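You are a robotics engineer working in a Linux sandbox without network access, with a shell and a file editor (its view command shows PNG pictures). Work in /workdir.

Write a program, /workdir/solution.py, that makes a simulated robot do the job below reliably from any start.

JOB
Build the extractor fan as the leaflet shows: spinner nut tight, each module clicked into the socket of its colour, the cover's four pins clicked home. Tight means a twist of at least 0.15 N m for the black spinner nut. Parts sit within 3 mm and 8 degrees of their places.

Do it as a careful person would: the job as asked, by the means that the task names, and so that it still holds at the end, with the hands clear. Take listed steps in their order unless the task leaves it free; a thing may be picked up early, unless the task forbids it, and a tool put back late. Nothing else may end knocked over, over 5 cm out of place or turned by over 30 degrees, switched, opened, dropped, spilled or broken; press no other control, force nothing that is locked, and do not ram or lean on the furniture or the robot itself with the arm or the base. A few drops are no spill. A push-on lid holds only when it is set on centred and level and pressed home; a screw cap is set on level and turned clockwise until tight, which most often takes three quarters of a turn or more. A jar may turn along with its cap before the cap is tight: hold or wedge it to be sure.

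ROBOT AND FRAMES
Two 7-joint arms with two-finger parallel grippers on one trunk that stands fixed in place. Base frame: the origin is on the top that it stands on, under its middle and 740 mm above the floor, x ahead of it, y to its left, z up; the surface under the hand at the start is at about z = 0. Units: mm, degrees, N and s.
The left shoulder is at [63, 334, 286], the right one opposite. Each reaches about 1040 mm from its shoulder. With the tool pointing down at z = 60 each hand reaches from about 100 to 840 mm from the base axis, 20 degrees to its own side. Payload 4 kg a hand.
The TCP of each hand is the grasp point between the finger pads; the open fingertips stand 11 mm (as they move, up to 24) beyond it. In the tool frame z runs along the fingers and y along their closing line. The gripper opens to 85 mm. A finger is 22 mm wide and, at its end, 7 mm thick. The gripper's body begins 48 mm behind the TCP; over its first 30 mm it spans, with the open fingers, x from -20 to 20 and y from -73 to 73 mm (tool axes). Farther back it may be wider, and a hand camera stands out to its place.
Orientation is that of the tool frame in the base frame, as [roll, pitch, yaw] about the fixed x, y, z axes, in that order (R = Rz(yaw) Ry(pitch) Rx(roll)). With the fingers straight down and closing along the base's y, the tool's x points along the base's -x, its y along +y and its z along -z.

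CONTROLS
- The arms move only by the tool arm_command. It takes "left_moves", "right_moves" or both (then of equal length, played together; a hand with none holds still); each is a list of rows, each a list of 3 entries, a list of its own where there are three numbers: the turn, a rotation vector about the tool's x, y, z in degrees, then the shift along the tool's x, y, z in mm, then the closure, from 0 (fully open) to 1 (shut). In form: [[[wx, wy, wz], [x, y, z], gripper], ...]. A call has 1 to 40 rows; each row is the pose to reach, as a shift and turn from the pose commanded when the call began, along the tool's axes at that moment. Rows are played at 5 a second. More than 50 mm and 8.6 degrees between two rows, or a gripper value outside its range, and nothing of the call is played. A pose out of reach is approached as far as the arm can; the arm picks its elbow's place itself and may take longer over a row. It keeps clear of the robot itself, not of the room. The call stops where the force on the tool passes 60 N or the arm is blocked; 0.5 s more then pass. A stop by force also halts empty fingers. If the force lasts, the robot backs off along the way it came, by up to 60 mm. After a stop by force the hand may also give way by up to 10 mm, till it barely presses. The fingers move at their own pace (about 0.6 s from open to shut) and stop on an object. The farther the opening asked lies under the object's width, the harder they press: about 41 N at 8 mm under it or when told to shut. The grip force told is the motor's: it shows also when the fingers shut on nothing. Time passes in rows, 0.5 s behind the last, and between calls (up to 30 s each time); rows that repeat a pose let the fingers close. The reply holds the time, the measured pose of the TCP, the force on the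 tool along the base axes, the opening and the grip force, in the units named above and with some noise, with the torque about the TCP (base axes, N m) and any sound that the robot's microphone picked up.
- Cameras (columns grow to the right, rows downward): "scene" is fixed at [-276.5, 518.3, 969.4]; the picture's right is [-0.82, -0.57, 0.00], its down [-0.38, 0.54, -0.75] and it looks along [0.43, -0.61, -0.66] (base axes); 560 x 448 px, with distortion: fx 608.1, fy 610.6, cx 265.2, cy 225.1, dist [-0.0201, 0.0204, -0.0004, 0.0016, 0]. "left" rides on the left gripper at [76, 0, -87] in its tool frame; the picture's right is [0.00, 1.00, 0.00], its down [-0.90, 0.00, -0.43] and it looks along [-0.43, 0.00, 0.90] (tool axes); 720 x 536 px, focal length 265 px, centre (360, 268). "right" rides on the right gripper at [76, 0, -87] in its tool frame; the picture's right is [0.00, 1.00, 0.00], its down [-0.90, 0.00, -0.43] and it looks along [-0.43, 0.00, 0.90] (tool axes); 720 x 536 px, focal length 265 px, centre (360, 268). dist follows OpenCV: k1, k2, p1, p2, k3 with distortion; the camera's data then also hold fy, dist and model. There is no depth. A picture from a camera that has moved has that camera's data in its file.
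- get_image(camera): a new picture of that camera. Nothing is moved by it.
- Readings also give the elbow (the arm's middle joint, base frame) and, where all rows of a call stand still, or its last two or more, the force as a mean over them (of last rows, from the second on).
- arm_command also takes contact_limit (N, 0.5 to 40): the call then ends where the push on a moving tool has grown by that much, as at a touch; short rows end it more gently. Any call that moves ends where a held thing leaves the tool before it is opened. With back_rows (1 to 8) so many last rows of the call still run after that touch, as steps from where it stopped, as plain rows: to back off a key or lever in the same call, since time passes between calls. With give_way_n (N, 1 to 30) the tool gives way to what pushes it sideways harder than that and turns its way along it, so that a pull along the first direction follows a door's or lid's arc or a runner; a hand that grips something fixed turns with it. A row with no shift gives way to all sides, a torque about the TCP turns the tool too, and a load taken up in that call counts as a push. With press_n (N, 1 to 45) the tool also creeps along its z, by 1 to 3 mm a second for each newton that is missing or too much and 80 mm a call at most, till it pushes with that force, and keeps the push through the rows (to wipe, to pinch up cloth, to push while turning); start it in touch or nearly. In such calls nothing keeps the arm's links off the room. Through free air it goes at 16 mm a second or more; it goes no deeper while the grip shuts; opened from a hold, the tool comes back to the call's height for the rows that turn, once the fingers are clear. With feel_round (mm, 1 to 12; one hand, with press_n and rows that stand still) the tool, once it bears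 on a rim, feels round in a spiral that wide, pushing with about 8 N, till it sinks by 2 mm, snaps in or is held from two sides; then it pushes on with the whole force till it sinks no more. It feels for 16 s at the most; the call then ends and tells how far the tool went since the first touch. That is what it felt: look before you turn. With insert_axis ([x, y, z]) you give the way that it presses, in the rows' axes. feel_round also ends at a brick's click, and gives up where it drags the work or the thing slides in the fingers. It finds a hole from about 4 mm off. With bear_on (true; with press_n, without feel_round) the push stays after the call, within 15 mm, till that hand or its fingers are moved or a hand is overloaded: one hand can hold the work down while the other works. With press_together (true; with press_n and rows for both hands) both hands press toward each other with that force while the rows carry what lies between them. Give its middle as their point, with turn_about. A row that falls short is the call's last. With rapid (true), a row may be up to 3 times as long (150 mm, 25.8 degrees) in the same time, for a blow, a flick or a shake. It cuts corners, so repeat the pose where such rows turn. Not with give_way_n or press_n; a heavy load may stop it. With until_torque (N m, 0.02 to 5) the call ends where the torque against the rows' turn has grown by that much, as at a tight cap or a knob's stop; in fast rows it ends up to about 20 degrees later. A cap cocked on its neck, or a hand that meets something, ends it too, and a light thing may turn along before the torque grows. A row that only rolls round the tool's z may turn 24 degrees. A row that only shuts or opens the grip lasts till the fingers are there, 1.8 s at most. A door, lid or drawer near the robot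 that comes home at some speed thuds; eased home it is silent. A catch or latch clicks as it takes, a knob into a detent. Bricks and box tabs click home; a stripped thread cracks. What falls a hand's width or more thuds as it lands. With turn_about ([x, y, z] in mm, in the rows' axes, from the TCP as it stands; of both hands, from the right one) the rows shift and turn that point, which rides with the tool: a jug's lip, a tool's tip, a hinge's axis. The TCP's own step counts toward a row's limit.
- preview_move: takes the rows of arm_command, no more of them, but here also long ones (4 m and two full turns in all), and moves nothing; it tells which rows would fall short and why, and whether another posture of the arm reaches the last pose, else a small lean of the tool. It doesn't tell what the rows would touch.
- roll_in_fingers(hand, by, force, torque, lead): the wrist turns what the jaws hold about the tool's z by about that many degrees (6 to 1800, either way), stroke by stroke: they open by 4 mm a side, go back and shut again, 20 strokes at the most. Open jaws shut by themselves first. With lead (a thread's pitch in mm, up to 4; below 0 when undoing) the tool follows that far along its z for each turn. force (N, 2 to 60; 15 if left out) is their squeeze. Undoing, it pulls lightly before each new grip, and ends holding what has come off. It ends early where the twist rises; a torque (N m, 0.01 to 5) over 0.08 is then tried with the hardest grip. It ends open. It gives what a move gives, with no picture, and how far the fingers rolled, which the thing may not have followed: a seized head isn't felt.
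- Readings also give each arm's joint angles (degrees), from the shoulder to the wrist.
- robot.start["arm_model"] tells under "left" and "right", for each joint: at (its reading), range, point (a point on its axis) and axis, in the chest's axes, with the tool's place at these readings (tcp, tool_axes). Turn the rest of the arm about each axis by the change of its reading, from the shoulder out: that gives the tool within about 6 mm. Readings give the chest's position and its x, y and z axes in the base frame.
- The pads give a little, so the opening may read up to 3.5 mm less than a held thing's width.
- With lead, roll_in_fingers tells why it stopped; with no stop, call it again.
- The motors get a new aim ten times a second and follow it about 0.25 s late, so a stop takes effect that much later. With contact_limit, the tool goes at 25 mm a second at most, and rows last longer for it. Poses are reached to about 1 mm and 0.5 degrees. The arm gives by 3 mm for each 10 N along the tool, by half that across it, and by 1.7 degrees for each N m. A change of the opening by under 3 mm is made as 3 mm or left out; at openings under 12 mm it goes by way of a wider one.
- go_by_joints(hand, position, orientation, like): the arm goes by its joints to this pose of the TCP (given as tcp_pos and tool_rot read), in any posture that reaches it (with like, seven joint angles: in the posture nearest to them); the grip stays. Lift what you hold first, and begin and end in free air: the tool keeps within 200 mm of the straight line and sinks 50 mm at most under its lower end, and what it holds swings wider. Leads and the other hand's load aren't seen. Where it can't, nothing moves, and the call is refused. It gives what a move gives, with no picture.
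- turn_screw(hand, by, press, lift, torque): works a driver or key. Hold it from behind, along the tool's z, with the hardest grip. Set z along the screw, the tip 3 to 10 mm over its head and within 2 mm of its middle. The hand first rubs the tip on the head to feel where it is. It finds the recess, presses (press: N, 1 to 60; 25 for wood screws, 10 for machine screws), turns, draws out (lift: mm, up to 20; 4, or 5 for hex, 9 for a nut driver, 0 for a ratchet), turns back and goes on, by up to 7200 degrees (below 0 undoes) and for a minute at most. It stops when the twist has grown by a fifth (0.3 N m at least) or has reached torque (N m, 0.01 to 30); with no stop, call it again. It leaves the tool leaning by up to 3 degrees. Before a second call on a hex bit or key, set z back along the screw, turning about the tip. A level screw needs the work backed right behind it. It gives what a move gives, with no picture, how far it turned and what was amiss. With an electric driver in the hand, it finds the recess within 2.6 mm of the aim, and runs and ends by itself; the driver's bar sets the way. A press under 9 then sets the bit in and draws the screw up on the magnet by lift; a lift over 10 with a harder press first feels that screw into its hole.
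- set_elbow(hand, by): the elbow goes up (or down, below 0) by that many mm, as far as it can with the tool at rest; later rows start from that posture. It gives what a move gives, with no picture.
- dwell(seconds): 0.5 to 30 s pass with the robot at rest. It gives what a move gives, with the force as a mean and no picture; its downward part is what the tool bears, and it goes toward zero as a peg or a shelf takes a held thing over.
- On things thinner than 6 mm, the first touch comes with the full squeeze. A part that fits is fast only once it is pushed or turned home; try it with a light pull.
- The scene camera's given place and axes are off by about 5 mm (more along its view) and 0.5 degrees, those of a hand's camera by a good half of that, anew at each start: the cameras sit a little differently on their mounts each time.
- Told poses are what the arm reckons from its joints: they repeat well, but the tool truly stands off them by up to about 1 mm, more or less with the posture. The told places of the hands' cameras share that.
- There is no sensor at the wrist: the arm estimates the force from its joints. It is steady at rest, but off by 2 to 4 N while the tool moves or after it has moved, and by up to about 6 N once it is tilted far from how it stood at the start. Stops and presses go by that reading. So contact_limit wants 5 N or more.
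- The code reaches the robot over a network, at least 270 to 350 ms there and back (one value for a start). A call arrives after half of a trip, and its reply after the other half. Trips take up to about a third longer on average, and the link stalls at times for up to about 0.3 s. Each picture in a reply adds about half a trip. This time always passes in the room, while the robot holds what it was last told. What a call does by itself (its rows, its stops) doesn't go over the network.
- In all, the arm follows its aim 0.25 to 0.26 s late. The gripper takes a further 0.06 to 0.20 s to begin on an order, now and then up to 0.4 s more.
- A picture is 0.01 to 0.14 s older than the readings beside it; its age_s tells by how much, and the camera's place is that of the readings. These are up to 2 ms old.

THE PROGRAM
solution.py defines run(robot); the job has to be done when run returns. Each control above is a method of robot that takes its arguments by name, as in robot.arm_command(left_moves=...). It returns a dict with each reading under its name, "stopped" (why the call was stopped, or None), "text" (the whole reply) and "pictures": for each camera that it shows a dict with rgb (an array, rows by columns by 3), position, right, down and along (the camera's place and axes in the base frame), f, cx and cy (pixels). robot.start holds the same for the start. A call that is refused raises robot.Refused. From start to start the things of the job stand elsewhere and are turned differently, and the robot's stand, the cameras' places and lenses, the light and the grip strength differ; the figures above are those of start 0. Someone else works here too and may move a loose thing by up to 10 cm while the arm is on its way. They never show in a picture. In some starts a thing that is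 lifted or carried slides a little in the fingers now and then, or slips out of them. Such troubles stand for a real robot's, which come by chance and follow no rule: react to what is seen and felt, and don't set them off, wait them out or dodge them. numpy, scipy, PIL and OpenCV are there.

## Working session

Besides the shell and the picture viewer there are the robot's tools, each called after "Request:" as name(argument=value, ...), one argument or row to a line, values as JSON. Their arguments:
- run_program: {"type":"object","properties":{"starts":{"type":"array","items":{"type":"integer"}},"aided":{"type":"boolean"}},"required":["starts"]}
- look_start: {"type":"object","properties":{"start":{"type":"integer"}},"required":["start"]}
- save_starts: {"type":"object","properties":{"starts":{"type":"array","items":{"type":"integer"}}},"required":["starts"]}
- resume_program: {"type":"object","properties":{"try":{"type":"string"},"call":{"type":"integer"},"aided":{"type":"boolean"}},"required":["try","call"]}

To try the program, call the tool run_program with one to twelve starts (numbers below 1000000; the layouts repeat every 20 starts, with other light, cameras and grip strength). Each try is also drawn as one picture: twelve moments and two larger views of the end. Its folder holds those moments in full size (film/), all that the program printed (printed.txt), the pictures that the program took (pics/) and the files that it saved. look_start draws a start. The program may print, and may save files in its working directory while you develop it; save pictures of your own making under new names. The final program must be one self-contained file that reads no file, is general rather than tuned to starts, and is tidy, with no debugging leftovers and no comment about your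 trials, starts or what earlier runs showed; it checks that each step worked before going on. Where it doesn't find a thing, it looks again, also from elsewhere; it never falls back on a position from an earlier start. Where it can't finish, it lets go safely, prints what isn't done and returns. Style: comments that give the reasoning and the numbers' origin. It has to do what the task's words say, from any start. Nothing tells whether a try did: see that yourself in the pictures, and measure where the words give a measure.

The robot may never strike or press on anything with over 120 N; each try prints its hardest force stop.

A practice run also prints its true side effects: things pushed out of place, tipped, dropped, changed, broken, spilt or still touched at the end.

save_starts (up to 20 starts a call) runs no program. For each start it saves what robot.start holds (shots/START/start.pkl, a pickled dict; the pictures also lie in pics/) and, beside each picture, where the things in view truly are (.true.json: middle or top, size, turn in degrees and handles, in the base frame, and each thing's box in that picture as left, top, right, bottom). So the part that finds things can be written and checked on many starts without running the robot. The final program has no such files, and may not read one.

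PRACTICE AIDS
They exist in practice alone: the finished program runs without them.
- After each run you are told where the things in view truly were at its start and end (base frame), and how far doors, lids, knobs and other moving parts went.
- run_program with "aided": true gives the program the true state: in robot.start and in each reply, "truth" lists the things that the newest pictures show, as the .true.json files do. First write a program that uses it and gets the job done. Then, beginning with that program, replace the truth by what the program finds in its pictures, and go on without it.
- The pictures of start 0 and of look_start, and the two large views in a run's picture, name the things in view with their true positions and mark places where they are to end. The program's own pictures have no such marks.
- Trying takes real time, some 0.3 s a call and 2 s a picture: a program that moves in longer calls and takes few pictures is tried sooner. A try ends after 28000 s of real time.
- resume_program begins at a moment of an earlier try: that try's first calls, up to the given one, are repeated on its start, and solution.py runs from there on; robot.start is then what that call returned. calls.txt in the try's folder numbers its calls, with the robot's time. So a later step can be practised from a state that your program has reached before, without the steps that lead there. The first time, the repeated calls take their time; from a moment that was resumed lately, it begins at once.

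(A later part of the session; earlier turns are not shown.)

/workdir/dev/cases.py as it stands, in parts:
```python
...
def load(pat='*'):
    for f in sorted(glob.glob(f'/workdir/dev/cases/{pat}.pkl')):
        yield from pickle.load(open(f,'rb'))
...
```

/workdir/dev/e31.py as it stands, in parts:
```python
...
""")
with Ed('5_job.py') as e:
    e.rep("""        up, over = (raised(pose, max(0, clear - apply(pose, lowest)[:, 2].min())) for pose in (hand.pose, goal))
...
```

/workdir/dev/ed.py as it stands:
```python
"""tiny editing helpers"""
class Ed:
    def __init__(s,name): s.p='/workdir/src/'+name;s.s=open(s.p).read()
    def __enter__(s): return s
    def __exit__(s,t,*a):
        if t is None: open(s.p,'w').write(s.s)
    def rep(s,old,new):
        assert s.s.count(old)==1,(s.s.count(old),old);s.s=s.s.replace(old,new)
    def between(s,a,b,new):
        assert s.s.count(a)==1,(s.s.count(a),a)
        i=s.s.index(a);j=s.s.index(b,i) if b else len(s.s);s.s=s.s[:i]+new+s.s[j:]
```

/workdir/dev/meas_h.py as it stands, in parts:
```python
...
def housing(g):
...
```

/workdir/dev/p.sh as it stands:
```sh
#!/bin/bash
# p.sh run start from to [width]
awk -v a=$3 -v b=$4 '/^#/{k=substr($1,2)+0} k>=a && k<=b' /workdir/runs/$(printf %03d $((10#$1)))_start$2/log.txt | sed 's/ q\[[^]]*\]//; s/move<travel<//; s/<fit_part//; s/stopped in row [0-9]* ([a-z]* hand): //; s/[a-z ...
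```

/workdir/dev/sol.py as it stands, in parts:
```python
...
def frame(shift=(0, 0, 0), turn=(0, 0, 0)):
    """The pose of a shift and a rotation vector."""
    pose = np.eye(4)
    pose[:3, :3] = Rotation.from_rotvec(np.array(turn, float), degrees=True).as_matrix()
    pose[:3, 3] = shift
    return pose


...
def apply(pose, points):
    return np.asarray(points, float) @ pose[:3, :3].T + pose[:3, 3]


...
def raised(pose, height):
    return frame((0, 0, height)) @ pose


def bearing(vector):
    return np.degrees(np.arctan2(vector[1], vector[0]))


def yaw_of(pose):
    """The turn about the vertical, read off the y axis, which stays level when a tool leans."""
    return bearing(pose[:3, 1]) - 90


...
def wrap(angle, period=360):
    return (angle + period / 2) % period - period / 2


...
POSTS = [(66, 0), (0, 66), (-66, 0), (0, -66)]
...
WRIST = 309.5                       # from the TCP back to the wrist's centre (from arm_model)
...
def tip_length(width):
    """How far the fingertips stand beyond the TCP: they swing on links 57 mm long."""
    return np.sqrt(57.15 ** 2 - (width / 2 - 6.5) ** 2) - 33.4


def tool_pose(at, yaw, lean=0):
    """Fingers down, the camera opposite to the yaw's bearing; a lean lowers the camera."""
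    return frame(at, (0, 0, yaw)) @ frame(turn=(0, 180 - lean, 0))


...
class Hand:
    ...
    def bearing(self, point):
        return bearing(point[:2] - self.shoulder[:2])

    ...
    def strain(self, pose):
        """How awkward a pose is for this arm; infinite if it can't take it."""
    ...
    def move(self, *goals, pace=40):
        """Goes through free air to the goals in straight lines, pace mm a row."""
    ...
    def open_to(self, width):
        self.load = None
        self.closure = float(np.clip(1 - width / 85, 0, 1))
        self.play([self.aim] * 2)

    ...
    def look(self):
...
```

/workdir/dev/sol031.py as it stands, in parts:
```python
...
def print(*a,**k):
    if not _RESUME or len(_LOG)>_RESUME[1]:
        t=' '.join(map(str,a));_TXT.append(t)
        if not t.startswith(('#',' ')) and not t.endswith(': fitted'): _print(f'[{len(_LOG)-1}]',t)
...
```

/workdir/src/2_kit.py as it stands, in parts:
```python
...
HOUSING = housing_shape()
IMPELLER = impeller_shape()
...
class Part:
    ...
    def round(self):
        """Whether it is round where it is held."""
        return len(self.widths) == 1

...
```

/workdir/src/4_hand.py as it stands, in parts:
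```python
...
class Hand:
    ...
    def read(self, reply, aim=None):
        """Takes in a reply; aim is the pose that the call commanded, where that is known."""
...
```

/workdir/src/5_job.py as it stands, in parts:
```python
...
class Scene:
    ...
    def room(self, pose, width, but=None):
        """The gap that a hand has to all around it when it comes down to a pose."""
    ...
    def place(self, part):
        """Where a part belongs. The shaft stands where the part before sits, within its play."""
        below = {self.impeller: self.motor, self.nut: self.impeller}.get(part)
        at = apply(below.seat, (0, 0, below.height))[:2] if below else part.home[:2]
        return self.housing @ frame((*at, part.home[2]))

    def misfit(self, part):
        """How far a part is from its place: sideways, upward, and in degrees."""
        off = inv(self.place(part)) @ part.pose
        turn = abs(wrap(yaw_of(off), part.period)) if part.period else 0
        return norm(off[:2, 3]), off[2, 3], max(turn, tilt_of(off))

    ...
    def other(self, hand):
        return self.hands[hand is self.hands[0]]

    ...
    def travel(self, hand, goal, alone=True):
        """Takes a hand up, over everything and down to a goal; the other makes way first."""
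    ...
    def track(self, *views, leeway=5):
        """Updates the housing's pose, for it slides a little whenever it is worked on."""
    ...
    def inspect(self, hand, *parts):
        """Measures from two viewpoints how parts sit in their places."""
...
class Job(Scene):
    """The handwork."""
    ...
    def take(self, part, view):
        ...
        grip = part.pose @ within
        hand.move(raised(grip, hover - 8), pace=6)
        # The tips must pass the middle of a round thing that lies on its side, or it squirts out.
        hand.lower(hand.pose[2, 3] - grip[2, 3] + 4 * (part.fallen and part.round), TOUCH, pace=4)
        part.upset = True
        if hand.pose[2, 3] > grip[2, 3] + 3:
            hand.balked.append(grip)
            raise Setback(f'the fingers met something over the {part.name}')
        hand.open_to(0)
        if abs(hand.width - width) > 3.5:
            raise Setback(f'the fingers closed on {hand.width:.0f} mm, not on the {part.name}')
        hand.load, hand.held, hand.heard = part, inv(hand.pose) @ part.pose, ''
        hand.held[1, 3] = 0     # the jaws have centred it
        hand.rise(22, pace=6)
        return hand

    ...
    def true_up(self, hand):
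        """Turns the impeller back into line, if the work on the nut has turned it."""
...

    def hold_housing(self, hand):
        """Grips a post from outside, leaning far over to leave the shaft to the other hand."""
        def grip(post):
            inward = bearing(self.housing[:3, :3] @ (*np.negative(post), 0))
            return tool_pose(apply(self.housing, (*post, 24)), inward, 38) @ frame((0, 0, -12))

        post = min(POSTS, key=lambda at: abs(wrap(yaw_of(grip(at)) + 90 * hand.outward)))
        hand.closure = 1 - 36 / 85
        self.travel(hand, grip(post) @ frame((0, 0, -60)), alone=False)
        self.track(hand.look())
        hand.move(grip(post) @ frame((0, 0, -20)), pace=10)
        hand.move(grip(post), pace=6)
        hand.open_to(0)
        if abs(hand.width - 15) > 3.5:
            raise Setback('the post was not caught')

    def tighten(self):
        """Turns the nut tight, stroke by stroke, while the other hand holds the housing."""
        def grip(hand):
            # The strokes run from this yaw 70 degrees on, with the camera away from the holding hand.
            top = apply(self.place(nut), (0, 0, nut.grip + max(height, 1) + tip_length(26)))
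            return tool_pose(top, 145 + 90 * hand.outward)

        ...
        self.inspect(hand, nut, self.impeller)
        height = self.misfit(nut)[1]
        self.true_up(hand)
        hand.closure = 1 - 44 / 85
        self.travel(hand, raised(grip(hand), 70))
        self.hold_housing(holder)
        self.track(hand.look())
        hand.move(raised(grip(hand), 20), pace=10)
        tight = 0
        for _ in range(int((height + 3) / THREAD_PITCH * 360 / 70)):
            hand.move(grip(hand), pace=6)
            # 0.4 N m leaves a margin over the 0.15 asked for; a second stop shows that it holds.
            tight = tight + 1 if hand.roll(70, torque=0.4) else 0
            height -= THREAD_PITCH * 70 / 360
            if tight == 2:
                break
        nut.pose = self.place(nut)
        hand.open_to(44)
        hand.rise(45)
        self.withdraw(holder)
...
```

```bash
cd /workdir/dev; cat > e32.py <<'EOF'
from ed import Ed
with Ed('5_job.py') as e:
    e.between("    def hold_housing(self, hand):","        hand.open_to(0)\n        if abs(hand.width - 15)",'''    def side_of(self, pose):
        """The bearing from the shaft to the body of a gripper at a pose."""
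        return bearing(apply(pose, (0, 0, -100)) - self.housing[:3, 3])

    def post_grip(self, hand):
        """How a hand best holds the housing, in its frame: by a post, leaning away from the shaft."""
        def grip(post, askew):
            return tool_pose((*post, 24), bearing(post) + 180 + askew, 38) @ frame((0, 0, -12))

        def cost(post, askew):
            # Straight from outside and on its own side, it leaves the other hand the most room.
            pose = self.housing @ grip(post, askew)
            return hand.strain(pose) + (abs(askew) + abs(wrap(self.side_of(pose) - 90 * hand.outward))) / 10

        return grip(*min(product(POSTS, range(-45, 46, 5)), key=lambda way: cost(*way)))

    def hold_housing(self, hand, grip):
        hand.closure = 1 - 36 / 85
        self.travel(hand, self.housing @ grip @ frame((0, 0, -60)), alone=False)
        self.track(hand.look())
        hand.move(self.housing @ grip @ frame((0, 0, -20)), pace=10)
        hand.move(self.housing @ grip, pace=6)
''')
    e.between("        def grip(hand):\n            # The strokes run","        tight = 0\n",'''        def grip(side):
            # The strokes run from this yaw 70 degrees on, with the camera away from the holder's side.
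            top = apply(self.place(nut), (0, 0, nut.grip + max(height, 1) + tip_length(26)))
            return tool_pose(top, side - 35)

        nut, height = self.nut, 0
        hand = min(self.hands, key=lambda hand: hand.strain(grip(-90 * hand.outward)))
        holder = self.other(hand)
        self.impeller.pose = self.housing @ self.impeller.seat
        self.inspect(hand, nut, self.impeller)
        height = self.misfit(nut)[1]
        self.true_up(hand)
        hold = self.post_grip(holder)
        side = self.side_of(self.housing @ hold)
        hand.closure = 1 - 44 / 85
        self.travel(hand, raised(grip(side), 70))
        self.hold_housing(holder, hold)
        self.track(hand.look())
        hand.move(raised(grip(side), 20), pace=10)
''')
    e.rep("            hand.move(grip(hand), pace=6)\n","            hand.move(grip(side), pace=6)\n")
EOF
python e32.py; cd ..; dev/build.sh 031_start68 213; cat > dev/t33.py <<'EOF'
import sys,pickle; sys.path.insert(0,'/workdir/dev')
from sol import *
L=pickle.load(open('/workdir/runs/031_start68/x_log.pkl','rb'))
class R: start=L[0][2]
j=Job(R); h=j.hands[1]
for at in ((266,-210),(220,-210),(310,-210),(266,-160),(266,-260),(230,-245)):
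  out=[]
  for hy in (-45,-30,-16,-3,0,16,30):
    j.housing=frame((*at,53.7),(0,0,hy)); g=j.post_grip(h); p=j.housing@g
    out.append(f"{hy}: y{wrap(yaw_of(p)):.0f} s{j.side_of(p):.0f} r{norm(apply(p,(0,0,-WRIST))-h.shoulder):.0f}")
  print(at,' | '.join(out))
EOF
python dev/t33.py
```

```text
1562 solution.py
(266, -210) -45: y135 s-45 r401 | -30: y150 s-30 r437 | -16: y104 s-91 r276 | -3: y97 s-88 r272 | 0: y95 s-87 r269 | 16: y106 s-74 r313 | 30: y120 s-60 r358
(220, -210) -45: y135 s-45 r356 | -30: y150 s-30 r392 | -16: y119 s-83 r269 | -3: y112 s-80 r269 | 0: y110 s-80 r267 | 16: y106 s-74 r272 | 30: y120 s-60 r315
(310, -210) -45: y135 s-45 r444 | -30: y150 s-30 r481 | -16: y104 s-91 r314 | -3: y92 s-90 r295 | 0: y90 s-90 r292 | 16: y106 s-74 r352 | 30: y120 s-60 r400
(266, -160) -45: y135 s-45 r396 | -30: y150 s-30 r439 | -16: y109 s-88 r269 | -3: y102 s-85 r264 | 0: y100 s-85 r261 | 16: y106 s-74 r295 | 30: y120 s-60 r346
(266, -260) -45: y135 s-45 r412 | -30: y150 s-30 r441 | -16: y104 s-91 r303 | -3: y92 s-90 r289 | 0: y90 s-90 r287 | 16: y106 s-74 r337 | 30: y120 s-60 r376
(230, -245) -45: y135 s-45 r374 | -30: y150 s-30 r404 | -16: y104 s-91 r267 | -3: y97 s-88 r264 | 0: y95 s-87 r263 | 16: y106 s-74 r299 | 30: y120 s-60 r338
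```

Request:
resume_program(
  try="031_start68",
  call=213,
  aided=true,
)

```text
start 68: the program ran to its end; ended at 1262 s after 307 calls; force stops 0; side effects: none; picture: runs/032_start68/film.png
truly, at the start (base frame, mm): fan motor middle [415.0, -10.0, 42.0], turned -90.0 degrees; fan impeller middle [227.0, 60.0, 21.0], turned -90.0 degrees; louvred fan cover middle [331.0, -420.0, 38.0], turned -90.0 degrees; black spinner nut middle [415.0, -90.0, 17.0], turned -90.0 degrees; blue timer module middle [195.0, -28.0, 22.0], turned -90.0 degrees; green humidity module middle [195.0, -84.0, 22.0], turned -90.0 degrees; orange terminal module middle [245.0, -28.0, 22.0], turned -90.0 degrees; red fuse module middle [245.0, -84.0, 22.0], turned -90.0 degrees; grey push pin middle [201.0, -355.0, 25.0], turned -90.0 degrees; grey push pin middle [201.0, -400.0, 25.0], turned -90.0 degrees; grey push pin middle [201.0, -445.0, 25.0], turned -90.0 degrees; grey push pin middle [201.0, -490.0, 25.0], turned -90.0 degrees; extractor fan leaflet middle [577.0, -164.0, 133.0], turned -92.0 degrees; yellow t-shirt middle [445.0, -669.0, 39.0], its own corners (two of the hem, then the upper outer ends) [[440.0, -750.0, 6.0], [422.0, -674.0, 5.0], [543.0, -653.0, 5.0], [372.0, -730.0, 7.0]], the middle of its top edge [498.0, -577.0, 6.0], 17% lying open; shallow washing basket middle [455.0, -678.0, 43.0], turned -90.0 degrees; fan housing middle [265.0, -210.0, 49.0], turned -90.0 degrees
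truly, at the end (base frame, mm): fan impeller middle [266.0, -212.0, 57.0], turned -103.0 degrees; louvred fan cover middle [266.0, -211.0, 79.0], turned -105.0 degrees; black spinner nut middle [266.0, -212.0, 77.0], turned -122.0 degrees; blue timer module middle [336.0, -172.0, 66.0], turned -103.0 degrees; green humidity module middle [308.0, -280.0, 66.0], turned -104.0 degrees; orange terminal module middle [224.0, -143.0, 66.0], turned -105.0 degrees; grey push pin middle [282.0, -148.0, 90.0], turned -29.0 degrees; grey push pin middle [330.0, -228.0, 90.0], turned -31.0 degrees; grey push pin middle [202.0, -195.0, 90.0], turned 1.0 degrees; grey push pin middle [249.0, -275.0, 90.0], turned -44.0 degrees; yellow t-shirt middle [445.0, -669.0, 39.0], its own corners (two of the hem, then the upper outer ends) [[440.0, -750.0, 6.0], [422.0, -674.0, 5.0], [543.0, -653.0, 5.0], [372.0, -730.0, 7.0]], the middle of its top edge [498.0, -577.0, 6.0], 17% lying open; folded green t-shirt middle [456.0, 265.0, 40.0], turned -89.0 degrees; shallow washing basket middle [455.0, -678.0, 43.0], turned -90.0 degrees; folded blue t-shirt middle [454.0, 257.0, 19.0], turned -91.0 degrees; linen board middle [455.0, 258.0, 5.0], turned -90.0 degrees
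[369] cover: the cover slipped out of the fingers
[520] The fan is built.
[520] real 1479 cpu 73 fitted 10
```

```bash
cd /workdir; grep -h "hold_housing\|roll<tighten" runs/032_start68/log.txt | cut -c1-170 | head -24; grep -c snap runs/032_start68/log.txt; dev/p.sh 032 68 360 445 170 | grep -v "fit fitted" | grep -v raise_elbow | cut -c1-170 | head -120
```

```text
#227 660.7 r move<travel<hold_housing [389.9, -622.2, 280.2] y138 w36.5 F[-0.8, -2.5, -0.6] q[-9, 23, 48, 89, -18, 75, 17]  
#228 662.2 r raise_elbow<travel<hold_housing [389.9, -622.3, 280.3] y138 w36.5 F[-1.1, -1.7, -0.9] q[-15, 21, 38, 89, -14, 74, 13]  right hand out of reach, approached as
#229 665.7 r move<travel<hold_housing [258.7, -316.8, 133.7] y104 w36.5 F[-2.0, -0.7, 0.8] q[-10, 27, 33, 133, -37, 65, -3]  
#231 668.2 r move<hold_housing<tighten [254.2, -293.6, 102.3] y104 w36.5 F[-1.0, -0.7, 0.1] q[-10, 32, 29, 138, -44, 58, 2]  
#232 670.0 r move<hold_housing<tighten [251.1, -281.7, 86.2] y104 w36.5 F[-1.1, -1.0, -0.3] q[-10, 34, 27, 140, -48, 55, 5]  
#233 671.6 r open_to<hold_housing<tighten [251.2, -281.9, 86.3] y104 w13.7 F[-1.1, -1.6, 0.1] q[-10, 34, 27, 140, -48, 55, 5]  
#237 683.6 l roll<tighten<fit_part [265.8, -209.7, 97.2] y164 w38.4 F[0.5, -1.2, -1.4] q[80, 48, 21, 75, -18, 60, -41]  fingers rolled: 70.0 strokes: 2
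#239 693.9 l roll<tighten<fit_part [265.6, -210.2, 97.7] y164 w38.4 F[-1.3, -1.2, -0.6] q[76, 47, 14, 75, -12, 59, -45]  fingers rolled: 70.0 strokes: 2
#241 704.2 l roll<tighten<fit_part [265.6, -210.3, 97.5] y165 w38.4 F[0.1, -1.1, 0.2] q[73, 47, 8, 74, -7, 59, -49]  fingers rolled: 70.0 strokes: 2
#243 714.5 l roll<tighten<fit_part [265.4, -210.1, 97.0] y164 w38.4 F[-2.2, -0.1, -0.8] q[71, 48, 4, 74, -3, 59, -51]  fingers rolled: 70.0 strokes: 2
#245 724.9 l roll<tighten<fit_part [265.0, -210.5, 96.9] y164 w38.4 F[-0.8, 0.2, 1.1] q[70, 47, 2, 74, -2, 58, -52]  fingers rolled: 70.0 strokes: 2
#247 735.2 l roll<tighten<fit_part [265.1, -210.2, 97.0] y164 w38.4 F[2.1, -1.9, 0.6] q[70, 47, 2, 74, -1, 58, -53]  fingers rolled: 70.0 strokes: 2
#249 749.8 l roll<tighten<fit_part [266.9, -210.0, 96.5] y-137 w38.9 F[-0.1, -1.1, -1.6] q[77, 48, 16, 74, -14, 60, -102]  fingers rolled: 2.0 strokes: 2 stopped: the twi
#251 762.9 l roll<tighten<fit_part [266.1, -210.4, 97.0] y-133 w38.9 F[-0.8, -0.8, -1.9] q[78, 48, 17, 75, -14, 59, -106]  fingers rolled: 2.0 strokes: 2 stopped: the twi
8
#361 r look_at [290.6, -407.1, 190.9] y161 w34.1 
 true louvred fan [331.0, -420.0, 38.0] yaw -90.0 tilt 0
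 recognised cover n362 at [ 331.5 -421.1 9.4] yaw -0.1 tilt 0
#363 r take [332.1, -420.7, 103.9] y-165 w48.0 
 true louvred fan [331.0, -420.0, 38.0] yaw -90.0 tilt 0
 fit take COVER n364 sup 0.96 shown 0.98 at [ 331.5 -420.9 9.1] yaw -0.1 tilt 0.0 moved [-0. 0.2 -0.3]
 fit take COVER n364 sup 0.97 shown 0.76 at [ 331.5 -420.8 9.1] yaw -0.1 tilt 0.0 moved [0. 0.1 0. ]
#365 r move<take<bring [332.0, -420.7, 95.9] y-165 w48.0 
#366 r lower<take<bring [331.8, -420.9, 76.3] y-165 w48.0 7 
#367 r open_to<take<bring [331.9, -420.9, 76.5] y-165 w33.6 
#368 r move<rise<take [331.9, -420.8, 98.6] y-165 w33.6 
#369 r set_in [319.7, -380.2, 192.2] y-168 w0.0 heard: thud the held thing left the tool; the commanded pose is now the measured one
cover: the cover slipped out of the fingers
#370 r look_at [232.0, -231.7, 194.0] y-150 w0.0 
 true louvred fan [330.0, -419.0, 38.0] yaw -88.0 tilt 0
 fit track HOUSING n371 sup 0.94 shown 0.38 at [ 267.1 -212.1 54.1] yaw -15.0 tilt 0.0 moved [ 0.2 -0.2 0.4]
#372 r look_at [365.8, -389.2, 230.4] y169 w0.0 
 true louvred fan [330.0, -419.0, 38.0] yaw -88.0 tilt 0
#374 r look_at [310.3, -426.9, 230.3] y79 w0.0 
 true louvred fan [330.0, -419.0, 38.0] yaw -88.0 tilt 0
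#376 r look_at [325.2, -350.3, 230.7] y-132 w0.0 
#377 r look_at [327.9, -333.8, 231.0] y-101 w0.0 
 true louvred fan [330.0, -419.0, 38.0] yaw -88.0 tilt 0
#379 r look_at [233.4, -480.8, 181.8] y-131 w0.0 
 true louvred fan [330.0, -419.0, 38.0] yaw -88.0 tilt 0
 made out cover n380 score 1.05 [ 330.2 -419.6 37.2] tilt 0 axis 22
#381 r look_at [233.4, -480.7, 181.8] y-131 w0.0 
#383 r look_at [289.6, -406.2, 191.3] y162 w0.0 
 true louvred fan [330.0, -419.0, 38.0] yaw -88.0 tilt 0
#385 r take [289.6, -406.3, 191.4] y162 w48.5 
#387 r take [330.8, -418.7, 103.7] y-163 w48.5 
 true louvred fan [330.0, -419.0, 38.0] yaw -88.0 tilt 0
 fit take COVER n388 sup 0.97 shown 1.00 at [ 330.4 -419.3 9.2] yaw -177.7 tilt 0.1 moved [0.2 0.3 0.5]
 fit take COVER n388 sup 0.98 shown 0.76 at [ 330.4 -419.3 9.2] yaw -177.7 tilt 0.1 moved [-0. 0. 0.]
#389 r move<take<bring [329.8, -419.0, 96.0] y-163 w48.5 
#390 r lower<take<bring [330.4, -418.5, 76.0] y-163 w48.5 7 
#391 r open_to<take<bring [330.4, -418.7, 76.3] y-163 w33.6 
#392 r move<rise<take [330.4, -419.0, 98.9] y-163 w33.6 
#393 r set_in [330.5, -418.6, 192.1] y-163 w33.6 
#395 r set_in [266.8, -212.5, 191.7] y180 w33.6 
#396 r lower<travel<set_in [266.4, -212.8, 170.4] y180 w33.6 12 
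 true louvred fan [266.0, -213.0, 132.0] yaw -105.0 tilt 0
#398 r move<set_in<bring [267.1, -212.3, 162.8] y180 w33.6 
 true louvred fan [266.0, -212.0, 124.0] yaw -105.0 tilt 0
#400 r move<set_in<bring [267.5, -211.1, 160.7] y180 w33.6 
#401 r lower<set_in<bring [267.1, -211.5, 117.5] y180 w33.6 7 touch
#402 r open_to<let_go<bring [267.1, -211.6, 117.4] y180 w47.5 
#403 r move<rise<let_go [267.3, -211.4, 151.7] y180 w47.5 
 true louvred fan [266.0, -212.0, 79.0] yaw -105.0 tilt 0
#405 r look_at [267.4, -211.4, 151.7] y180 w47.5 
#407 r look_at [251.2, -221.5, 217.6] y-150 w47.5 
 true louvred fan [266.0, -212.0, 79.0] yaw -105.0 tilt 0
 fit inspect COVER n408 sup 0.95 shown 0.91 at [ 267.1 -212.2 49.8] yaw -194.9 tilt 0.1 moved [-0.1 0.1 -0.4]
cover: fitted
#409 r make_way [251.2, -221.5, 217.6] y-150 w47.5 
#411 r make_way [391.8, -732.9, 278.5] y129 w47.5 
#412 l look_at [227.7, -322.9, 143.0] y71 w0.0 
 recognised pin 1 n413 at [ 200.7 -400.4 11.7] yaw -0.0 tilt 0
#414 l take [226.7, -322.7, 150.3] y71 w31.9 
#416 l take [203.1, -396.1, 80.5] y60 w31.9 
 fit take PIN_IN_RACK n417 sup 0.94 shown 1.00 at [ 200.6 -400.4 11.3] yaw -0.4 tilt 0.0 moved [-0. -0.1 -0.4]
 fit take PIN_IN_RACK n417 sup 1.00 shown 1.00 at [ 200.6 -400.4 11.3] yaw -0.4 tilt 0.0 moved [-0. -0. 0.]
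#418 l move<take<bring [202.3, -396.8, 72.3] y60 w31.9 
#419 l lower<take<bring [202.7, -396.4, 56.7] y60 w31.9 7 
#420 l open_to<take<bring [202.0, -396.9, 56.6] y60 w18.0 
#421 l move<rise<take [202.5, -396.7, 78.8] y60 w18.0 
#422 l set_in [330.1, -225.3, 170.4] y120 w18.0 
#423 l lower<travel<set_in [329.9, -225.1, 150.4] y120 w18.0 12 
 true grey push pi [331.0, -228.0, 119.0] yaw -31.0 tilt 1
 fit track COVER n424 sup 0.98 shown 0.56 at [ 266.3 -211.1 50. ] yaw -195.1 tilt 0.1 moved [-0.8 1.1 0.1]
#425 l move<set_in<bring [328.8, -224.9, 142.9] y120 w18.0 
 true grey push pi [330.0, -228.0, 111.0] yaw -31.0 tilt 1
 fit track COVER n426 sup 0.97 shown 0.55 at [ 266.2 -211. 50.1] yaw -195.1 tilt 0.1 moved [-0.1 0.1 0.1]
#427 l move<set_in<bring [329.0, -224.7, 140.0] y120 w18.0 
#428 l lower<set_in<bring [328.5, -225.4, 128.0] y120 w18.0 7 
#429 l lower<set_in<bring [328.5, -225.4, 128.0] y120 w18.0 
#430 l lower<bring [328.4, -225.1, 121.6] y120 w18.0 15 heard: snap touch
#431 l open_to<let_go<bring [328.4, -225.1, 121.6] y120 w32.4 
#432 l move<rise<let_go [328.6, -225.5, 151.8] y120 w32.4 
#433 l press [328.8, -228.1, 152.2] y75 w0.0 
 fit track COVER n434 sup 0.98 shown 0.78 at [ 266. -210.9 49.9] yaw -195.1 tilt 0.1 moved [-0.2 0.1 -0.1]
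#435 l move<press [329.1, -228.0, 141.4] y75 w0.0 
#436 l lower<press [329.1, -227.8, 128.3] y75 w0.0 14 
#437 l lower<press [329.1, -227.8, 128.4] y75 w0.0 
#438 l move<rise<press [329.0, -227.5, 153.6] y75 w0.0 
pin 1: fitted
#439 l look_at [221.1, -295.6, 156.2] y72 w0.0 
 recognised pin 2 n440 at [ 200.3 -355.1 11.7] yaw -0.4 tilt 0
#441 l take [201.1, -354.8, 79.4] y60 w31.9 
 fit take PIN_IN_RACK n442 sup 1.00 shown 1.00 at [ 200.5 -355.4 11.2] yaw -0.4 tilt 0.0 moved [ 0.2 -0.3 -0.5]
 fit take PIN_IN_RACK n442 sup 1.00 shown 1.00 at [ 200.6 -355.5 11.2] yaw -0.4 tilt 0.0 moved [ 0.1 -0.1 0. ]
#443 l move<take<bring [200.2, -356.3, 71.6] y60 w31.9 
#444 l lower<take<bring [200.7, -355.4, 56.0] y60 w31.9 7 
#445 l open_to<take<bring [200.7, -355.4, 56.7] y60 w17.5 
```

View /workdir/runs/032_start68/film.png

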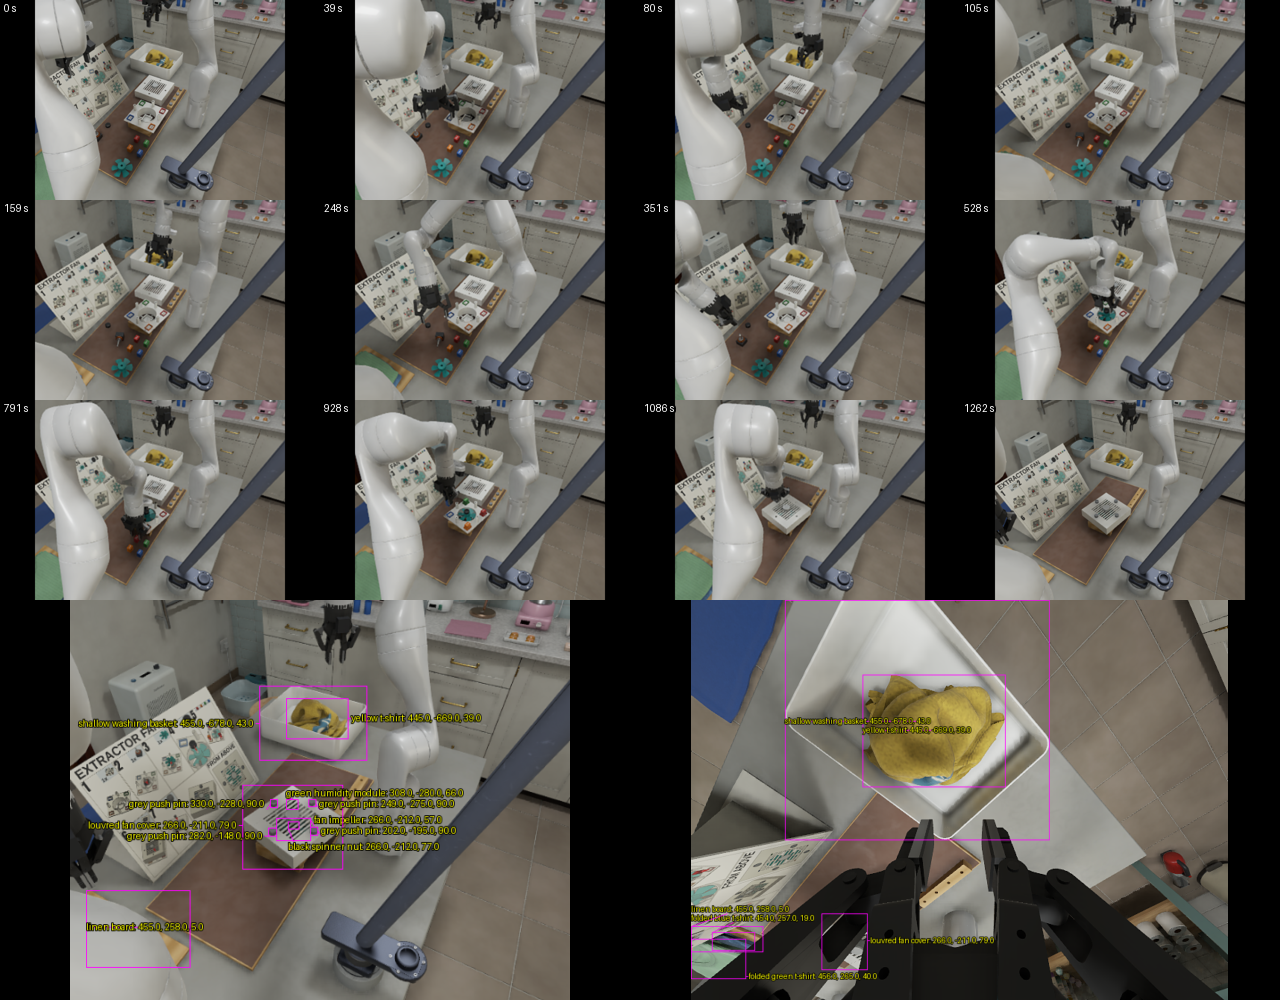

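```bash
cd /workdir; for d in runs/031_start*; do echo "$d snaps $(grep -c snap $d/log.txt) twist $(grep -c 'twist at the wrist' $d/log.txt) crack $(grep -c -i crack $d/log.txt) thud $(grep -c thud $d/log.txt) OOR $(grep -v raise_elbow $d/log.txt | grep -c 'out of reach') notin $(grep -c 'rise<set_in' $d/log.txt)"; done; grep -v raise_elbow runs/031_start{64,65,66,67,69,70,71,72,73,74,75}/log.txt | grep "out of reach" | sed 's/ F\[[^]]*\]//; s/[a-z]* hand out of reach, approached as far as the arm can/OOR/' | cut -c10-230 | head -20; cat dev/t25.py | head -40
```

```text
runs/031_start64 snaps 8 twist 2 crack 0 thud 0 OOR 0 notin 0
runs/031_start65 snaps 8 twist 2 crack 0 thud 0 OOR 0 notin 0
runs/031_start66 snaps 8 twist 2 crack 0 thud 0 OOR 0 notin 0
runs/031_start67 snaps 8 twist 2 crack 0 thud 0 OOR 0 notin 0
runs/031_start68 snaps 0 twist 0 crack 0 thud 0 OOR 16 notin 0
runs/031_start69 snaps 8 twist 2 crack 0 thud 0 OOR 0 notin 0
runs/031_start70 snaps 8 twist 2 crack 0 thud 0 OOR 0 notin 0
runs/031_start71 snaps 8 twist 2 crack 0 thud 0 OOR 0 notin 0
runs/031_start72 snaps 8 twist 2 crack 0 thud 0 OOR 0 notin 0
runs/031_start73 snaps 8 twist 2 crack 0 thud 0 OOR 0 notin 0
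runs/031_start74 snaps 8 twist 2 crack 0 thud 0 OOR 0 notin 0
runs/031_start75 snaps 8 twist 2 crack 0 thud 0 OOR 0 notin 3
import re,glob
print('chosen slides')
for f in sorted(glob.glob('/workdir/runs/02[579]_*/log.txt')):
    L=open(f).read().split('\n');st=f.split('/')[-2]
    for a,b in zip(L,L[1:]):
        if 'fit check_load' in a and 'fit check_load' in b and a.split()[3]==b.split()[3]:
            sa,sb=float(a.split()[5]),float(b.split()[5])
            if sb>sa+0.12 or sa<0.7: print(st,a.split()[2:4],sa,sb,a.split('moved')[1],b.split('moved')[1],b.split('tilt')[1].split()[0])
print('impeller')
for f in sorted(glob.glob('/workdir/runs/0[23][790]_*/log.txt')):
    if '020_' in f: continue
    L=open(f).read().split('\n');st=f.split('/')[-2];h=None;out=[]
    for l in L:
        if 'fit track HOUSING' in l: h=float(l.split('yaw')[1].split()[0])
        if 'fit inspect IMPELLER' in l: out.append(round((float(l.split('yaw')[1].split()[0])-h+30)%60-30,1))
        if 'true_up' in l and 'T' not in out: out.append('T')
    if len(out)>1: print(st[4:],out,end='; ')
```

```bash
cd /workdir; cat > dev/t34.py <<'EOF'
import re,glob,sys
run=sys.argv[1]
for f in sorted(glob.glob(f'/workdir/runs/{run}_*/log.txt')):
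    L=open(f).read().split('\n');st=f.split('/')[-2];h=None;out=[];sl=[]
    for l in L:
        if 'fit track HOUSING' in l: h=float(l.split('yaw')[1].split()[0])
        if 'fit inspect IMPELLER' in l: out.append(round((float(l.split('yaw')[1].split()[0])-h+30)%60-30,1))
        if 'true_up' in l and 'T' not in out: out.append('T')
    for a,b,c in zip(L,L[1:],L[2:]):
        if all('fit fitted' in x for x in (a,b,c)):
            sa,sb,sc=(float(x.split()[5]) for x in (a,b,c))
            dz=float(b.split('moved')[1].strip(' []').split()[-1])
            slid=dz<-1.5 and sb>sa-0.05
            s=sb if slid else sa
            if slid or sc>s+0.4 or s<0.6: sl.append(f"{a.split()[2]} {a.split()[3]} {sa}/{sb}/{sc} dz{dz}")
    print(st[4:],out,sl)
EOF
python dev/t34.py 031; grep -n "rise<set_in" runs/031_start75/log.txt | cut -c1-60
```

```text
start64 [1.5, -1.0] ['PIN n301 0.77/0.79/0.89 dz-2.2']
start65 [2.6, 0.6] ['PIN n322 0.55/0.55/0.55 dz1.6', 'PIN n324 0.54/0.53/0.56 dz1.6']
start66 [2.1, 0.4] []
start67 [2.3, 0.7] []
start68 [2.6, -4.3, 'T', 0.5, 0.5, 0.5, 0.6, 0.5, 0.5, 0.5, 0.5, 0.5, 0.6, 0.5] []
start69 [2.7, 0.5] []
start70 [2.2, -2.3] ['green n179 0.89/1.0/0.89 dz-2.1', 'COVER n255 0.43/0.9/0.91 dz-3.1']
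start71 [2.4, 0.3] []
start72 [2.6, 1.1] []
start73 [2.3, -2.0] []
start74 [1.8, 3.2, 'T'] ['PIN n310 0.57/0.56/0.67 dz0.3']
start75 [2.6, 0.7] []
68:#51 105.8 l move<rise<set_in [265.7, -210.3, 97.8] y120 w
82:#57 113.5 l move<rise<set_in [265.8, -210.4, 97.9] y121 w
96:#63 121.2 l move<rise<set_in [267.1, -210.6, 98.0] y121 w
```

```bash
cd /workdir; dev/p.sh 031 75 40 76 150 | cut -c1-160; dev/p.sh 031 64 298 310 150;  dev/p.sh 031 65 320 332 150
```

```text
#40 l move<take<bring [415.2, -9.1, 105.6] y120 w21.6 
#41 l lower<take<bring [415.2, -9.2, 69.8] y120 w21.6 7 
#42 l open_to<take<bring [415.0, -9.2, 69.7] y120 w7.9 
#43 l move<rise<take [415.1, -9.0, 91.5] y120 w7.9 
#44 l set_in [266.0, -209.6, 184.4] y120 w7.9 
#45 l lower<travel<set_in [266.9, -209.5, 100.9] y120 w7.9 12 
 true fan motor [267.0, -210.0, 74.0] yaw -89.0 tilt 0
 fit fitted MOTOR n46 sup 0.77 shown 0.59 at [ 266.4 -209.2 40.5] yaw 89.9 tilt 0.1 moved [-0.4 0.2 0.2]
 fit fitted MOTOR n46 sup 0.81 shown 0.58 at [ 266.6 -209.5 41.5] yaw -269.9 tilt 0.1 moved [-0.2 -0.2 1.2]
 fit fitted MOTOR n46 sup 0.82 shown 0.58 at [ 266.6 -209.6 41.3] yaw -269.9 tilt 0.5 moved [-0.2 -0.2 1. ]
 fit track HOUSING n46 sup 0.93 shown 0.82 at [ 265.1 -209.9 53.4] yaw -0.2 tilt 0.0 moved [-0.8 -0.7 0.5]
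#47 l move<set_in<bring [265.8, -210.0, 93.6] y120 w7.9 
 true fan motor [266.0, -211.0, 66.0] yaw -89.0 tilt 0
 fit fitted MOTOR n48 sup 0.80 shown 0.60 at [ 265.4 -210. 33.2] yaw 89.8 tilt 0.1 moved [ 0.1 -0.3 -0. ]
 fit fitted MOTOR n48 sup 0.79 shown 0.60 at [ 265.4 -209.9 33. ] yaw 89.8 tilt 0.1 moved [ 0.1 -0.2 -0.2]
 fit fitted MOTOR n48 sup 0.81 shown 0.59 at [ 265.9 -210.6 34.1] yaw 90.0 tilt 0.6 moved [ 0.6 -0.9 0.8]
 fit track HOUSING n48 sup 0.91 shown 0.83 at [ 265.2 -210.2 53.5] yaw -0.2 tilt 0.0 moved [ 0.2 -0.3 0.1]
#49 l move<set_in<bring [265.9, -209.9, 90.9] y120 w7.9 
#50 l lower<set_in<bring [265.9, -210.5, 84.0] y120 w7.9 7 touch
#51 l move<rise<set_in [265.7, -210.3, 97.8] y120 w7.9 
 true fan motor [266.0, -211.0, 70.0] yaw -90.0 tilt 0
 fit fitted MOTOR n52 sup 0.76 shown 0.59 at [ 265.3 -210.2 37.5] yaw 89.8 tilt 0.1 moved [-0. 0.1 0.1]
 fit fitted MOTOR n52 sup 0.78 shown 0.59 at [ 265.4 -210.4 38. ] yaw 89.9 tilt 0.1 moved [ 0.1 -0.1 0.6]
 fit fitted MOTOR n52 sup 0.79 shown 0.58 at [ 265.6 -210.6 38.2] yaw 89.8 tilt 0.5 moved [ 0.3 -0.3 0.8]
 fit track HOUSING n52 sup 0.92 shown 0.82 at [ 265.3 -210.5 53.5] yaw -0.2 tilt 0.0 moved [ 0.1 -0.3 -0.1]
#53 l move<set_in<bring [265.5, -209.9, 93.4] y120 w7.9 
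 true fan motor [266.0, -211.0, 66.0] yaw -90.0 tilt 0
 fit fitted MOTOR n54 sup 0.79 shown 0.59 at [ 265.3 -210.2 33.2] yaw 89.3 tilt 0.3 moved [0.1 0. 0.1]
 fit fitted MOTOR n54 sup 0.80 shown 0.58 at [ 265.5 -210.3 33.5] yaw 89.5 tilt 0.3 moved [ 0.2 -0.1 0.4]
 fit fitted MOTOR n54 sup 0.79 shown 0.59 at [ 265.9 -210.7 34.2] yaw 89.6 tilt 1.0 moved [ 0.6 -0.6 1. ]
 fit track HOUSING n54 sup 0.94 shown 0.82 at [ 265.4 -210.5 53.5] yaw -0.1 tilt 0.0 moved [ 0.1 -0. 0. ]
#55 l move<set_in<bring [265.7, -210.0, 91.0] y121 w7.9 
#56 l lower<set_in<bring [265.6, -210.4, 84.1] y121 w7.9 7 touch
#57 l move<rise<set_in [265.8, -210.4, 97.9] y121 w7.9 
 true fan motor [266.0, -211.0, 70.0] yaw -90.0 tilt 0
 fit fitted MOTOR n58 sup 0.80 shown 0.60 at [ 265.6 -210.8 37.7] yaw 89.9 tilt 0.3 moved [-0.1 -0.2 0. ]
 fit fitted MOTOR n58 sup 0.79 shown 0.59 at [ 265.6 -210.8 37.8] yaw 89.9 tilt 0.3 moved [-0. -0.2 0.1]
 fit fitted MOTOR n58 sup 0.78 shown 0.60 at [ 265.8 -211.2 38.2] yaw 90.0 tilt 0.7 moved [ 0.2 -0.5 0.5]
 fit track HOUSING n58 sup 0.93 shown 0.82 at [ 265.4 -210.7 53.5] yaw -0.1 tilt 0.0 moved [-0. -0.2 0.1]
#59 l move<set_in<bring [266.8, -210.3, 93.9] y121 w7.9 
 true fan motor [267.0, -211.0, 66.0] yaw -90.0 tilt 0
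 fit fitted MOTOR n60 sup 0.80 shown 0.60 at [ 266.3 -210.3 33.8] yaw 89.9 tilt 0.2 moved [-0. -0. 0.]
 fit fitted MOTOR n60 sup 0.81 shown 0.60 at [ 266.3 -210.4 33.9] yaw 90.0 tilt 0.2 moved [ 0. -0.1 0.2]
 fit fitted MOTOR n60 sup 0.83 shown 0.59 at [ 266.6 -210.6 34.2] yaw -269.9 tilt 0.3 moved [ 0.3 -0.3 0.5]
 fit track HOUSING n60 sup 0.92 shown 0.82 at [ 265.4 -210.8 53.5] yaw -0.1 tilt 0.0 moved [-0. -0.1 -0. ]
#61 l move<set_in<bring [267.1, -210.8, 90.6] y121 w7.9 
#62 l lower<set_in<bring [266.4, -210.8, 84.0] y121 w7.9 7 touch
#63 l move<rise<set_in [267.1, -210.6, 98.0] y121 w7.9 
 true fan motor [267.0, -211.0, 70.0] yaw -90.0 tilt 0
 fit fitted MOTOR n64 sup 0.79 shown 0.59 at [ 266.6 -210.5 38. ] yaw 89.6 tilt 0.2 moved [-0. 0.1 0.1]
 fit fitted MOTOR n64 sup 0.76 shown 0.59 at [ 266.7 -210.7 38.3] yaw 89.6 tilt 0.2 moved [ 0.1 -0. 0.4]
 fit fitted MOTOR n64 sup 0.79 shown 0.59 at [ 266.8 -210.8 38.3] yaw 89.7 tilt 0.5 moved [ 0.2 -0.2 0.4]
 fit track HOUSING n64 sup 0.93 shown 0.82 at [ 265.7 -210.6 53.6] yaw -0.1 tilt 0.0 moved [0.4 0.2 0.1]
#65 l move<set_in<bring [265.6, -210.1, 93.3] y121 w7.9 
 true fan motor [266.0, -211.0, 66.0] yaw -89.0 tilt 0
 fit fitted MOTOR n66 sup 0.79 shown 0.59 at [ 265.1 -210.6 33.4] yaw 89.8 tilt 0.2 moved [-0.2 -0.2 0.1]
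 fit fitted MOTOR n66 sup 0.80 shown 0.59 at [ 265.2 -210.7 33.5] yaw 89.8 tilt 0.2 moved [-0.1 -0.3 0.2]
 fit fitted MOTOR n66 sup 0.78 shown 0.59 at [ 265.5 -211.2 34.2] yaw -269.9 tilt 0.8 moved [ 0.2 -0.8 0.9]
 fit track HOUSING n66 sup 0.92 shown 0.82 at [ 265.7 -210.9 53.6] yaw -0.1 tilt 0.0 moved [-0. -0.2 0. ]
#67 l move<set_in<bring [265.9, -210.6, 90.6] y121 w7.9 
#68 l lower<set_in<bring [266.0, -210.4, 73.5] y121 w7.9 7 touch
#69 l open_to<let_go<bring [266.0, -210.5, 73.7] y121 w22.0 
#70 l move<rise<let_go [266.0, -210.4, 124.4] y121 w22.0 
 true fan motor [266.0, -211.0, 46.0] yaw -90.0 tilt 0
#72 l look_at [258.8, -193.9, 188.4] y111 w22.0 
 true fan motor [266.0, -211.0, 46.0] yaw -90.0 tilt 0
 fit track HOUSING n73 sup 0.96 shown 1.00 at [ 265.8 -210.8 53.4] yaw -0.1 tilt 0.0 moved [ 0.1 0.1 -0.3]
 fit inspect MOTOR n73 sup 0.93 shown 0.76 at [ 265.8 -210.9 15. ] yaw 89.6 tilt 1.2 moved [ 0.4 -0. 1.4]
motor: fitted
#74 l look_at [204.0, 96.6, 157.9] y122 w22.0 
 true fan impeller [227.0, 60.0, 21.0] yaw -90.0 tilt 0
 recognised impeller n75 at [226.8 60. 9.6] yaw 59.6 tilt 0
#76 l take [226.5, 59.6, 71.2] y120 w46.1 
 true fan impeller [227.0, 60.0, 21.0] yaw -90.0 tilt 0
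 fit take IMPELLER n77 sup 0.98 shown 1.00 at [226.9 59.8 9.7] yaw 59.6 tilt 0.0 moved [ 0.1 -0.1 0.1]
 fit take IMPELLER n77 sup 0.98 shown 0.93 at [226.9 59.8 9.7] yaw 59.7 tilt 0.0 moved [ 0.1 -0.1 0. ]
#298 l lower<travel<set_in [266.3, -139.2, 151.0] y119 w17.6 12 
 true grey push pi [269.0, -144.0, 120.0] yaw -32.0 tilt 1
 fit fitted PIN n299 sup 0.71 shown 0.53 at [ 269.3 -143.1 105.7] yaw 59.2 tilt 0.6 moved [ 0.5 -0. -0.1]
 fit fitted PIN n299 sup 0.89 shown 0.59 at [ 269.3 -143. 104.6] yaw 59.2 tilt 0.6 moved [ 0.6 0.1 -1.2]
 fit fitted PIN n299 sup 0.79 shown 0.57 at [ 268.5 -141.7 103.6] yaw 59.2 tilt 2.0 moved [-0.2 1.4 -2.2]
 fit track COVER n299 sup 0.94 shown 0.78 at [ 267.5 -210. 49.8] yaw -1.1 tilt 0.3 moved [-0.2 -0.8 -0.2]
#300 l move<set_in<bring [265.5, -140.0, 143.4] y118 w17.6 
 true grey push pi [268.0, -145.0, 113.0] yaw -32.0 tilt 1
 fit fitted PIN n301 sup 0.77 shown 0.53 at [ 268.9 -144.2 97.8] yaw 58.7 tilt 0.6 moved [ 0.7 -0.6 -0.2]
 fit fitted PIN n301 sup 0.79 shown 0.57 at [ 268.5 -143.6 95.8] yaw 58.7 tilt 0.6 moved [ 0.3 0. -2.2]
 fit fitted PIN n301 sup 0.89 shown 0.61 at [ 269.3 -144.5 97.4] yaw 58.7 tilt 0.7 moved [ 1.1 -0.9 -0.6]
 fit track COVER n301 sup 0.93 shown 0.74 at [ 267.5 -210.2 49.9] yaw -1.1 tilt 0.3 moved [-0. -0.2 0.1]
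#302 l move<set_in<bring [266.0, -140.7, 143.6] y118 w17.6 
#303 l lower<set_in<bring [265.8, -140.9, 131.8] y118 w17.6 7 touch
#304 l lower<bring [266.0, -141.2, 125.7] y118 w17.6 15 touch
#305 l open_to<let_go<bring [266.2, -139.9, 126.0] y118 w31.6 
#306 l move<rise<let_go [266.2, -139.7, 156.8] y118 w31.6 
#307 l press [268.3, -145.4, 152.7] y90 w0.0 
 true grey push pi [268.0, -145.0, 95.0] yaw -32.0 tilt 2
 fit track COVER n308 sup 0.97 shown 0.57 at [ 267.6 -209.2 49.8] yaw -1.3 tilt 0.3 moved [ 0.1 0.9 -0.1]
#309 l move<press [269.4, -144.5, 141.4] y89 w0.0 
#310 l lower<press [269.9, -145.0, 132.8] y89 w0.0 22 touch
#320 r set_in [201.2, -205.6, 168.7] y-138 w17.9 
#321 r lower<travel<set_in [201.0, -206.3, 148.9] y-138 w17.9 12 
 true grey push pi [199.0, -207.0, 118.0] yaw -22.0 tilt 4
 fit fitted PIN n322 sup 0.55 shown 0.66 at [ 199.9 -207.3 104.6] yaw 71.6 tilt 0.2 moved [-0.6 -0.5 0.5]
 fit fitted PIN n322 sup 0.55 shown 0.67 at [ 200.5 -206.9 105.7] yaw 71.6 tilt 0.2 moved [-0. -0.1 1.6]
 fit fitted PIN n322 sup 0.55 shown 0.67 at [ 199.7 -207.5 105.4] yaw 71.6 tilt 2.3 moved [-0.8 -0.7 1.3]
 fit track COVER n322 sup 1.00 shown 0.60 at [ 267.1 -212.3 49.9] yaw -3.6 tilt 0.1 moved [ 0.6 -1.5 0.4]
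#323 r move<set_in<bring [201.5, -207.9, 142.1] y-138 w17.9 
 true grey push pi [200.0, -208.0, 112.0] yaw -22.0 tilt 4
 fit fitted PIN n324 sup 0.54 shown 0.65 at [ 200.6 -208.7 97.7] yaw 71.6 tilt 0.2 moved [-0.5 -0.3 0.4]
 fit fitted PIN n324 sup 0.53 shown 0.64 at [ 201. -208.4 98.9] yaw 71.6 tilt 0.2 moved [-0.1 0. 1.6]
 fit fitted PIN n324 sup 0.56 shown 0.64 at [ 200.8 -208.5 98.7] yaw 71.6 tilt 0.1 moved [-0.3 -0.1 1.4]
 fit track COVER n324 sup 0.98 shown 0.58 at [ 266.9 -212.3 49.9] yaw -3.6 tilt 0.1 moved [-0.2 -0. -0. ]
#325 r move<set_in<bring [202.0, -207.9, 139.3] y-138 w17.9 
#326 r lower<set_in<bring [201.9, -207.2, 127.2] y-138 w17.9 7 
#327 r lower<bring [201.6, -206.9, 120.5] y-138 w17.9 15 heard: snap touch
#328 r open_to<let_go<bring [201.1, -207.7, 120.5] y-138 w32.4 
#329 r move<rise<let_go [201.5, -207.5, 151.2] y-138 w32.4 
#330 r make_way [389.2, -620.2, 278.8] y138 w32.4 
#331 l press [201.3, -208.5, 151.4] y86 w0.0 
 fit track COVER n332 sup 0.96 shown 0.64 at [ 265.2 -211. 49.9] yaw -3.1 tilt 0.1 moved [-1.7 1.3 -0. ]
```

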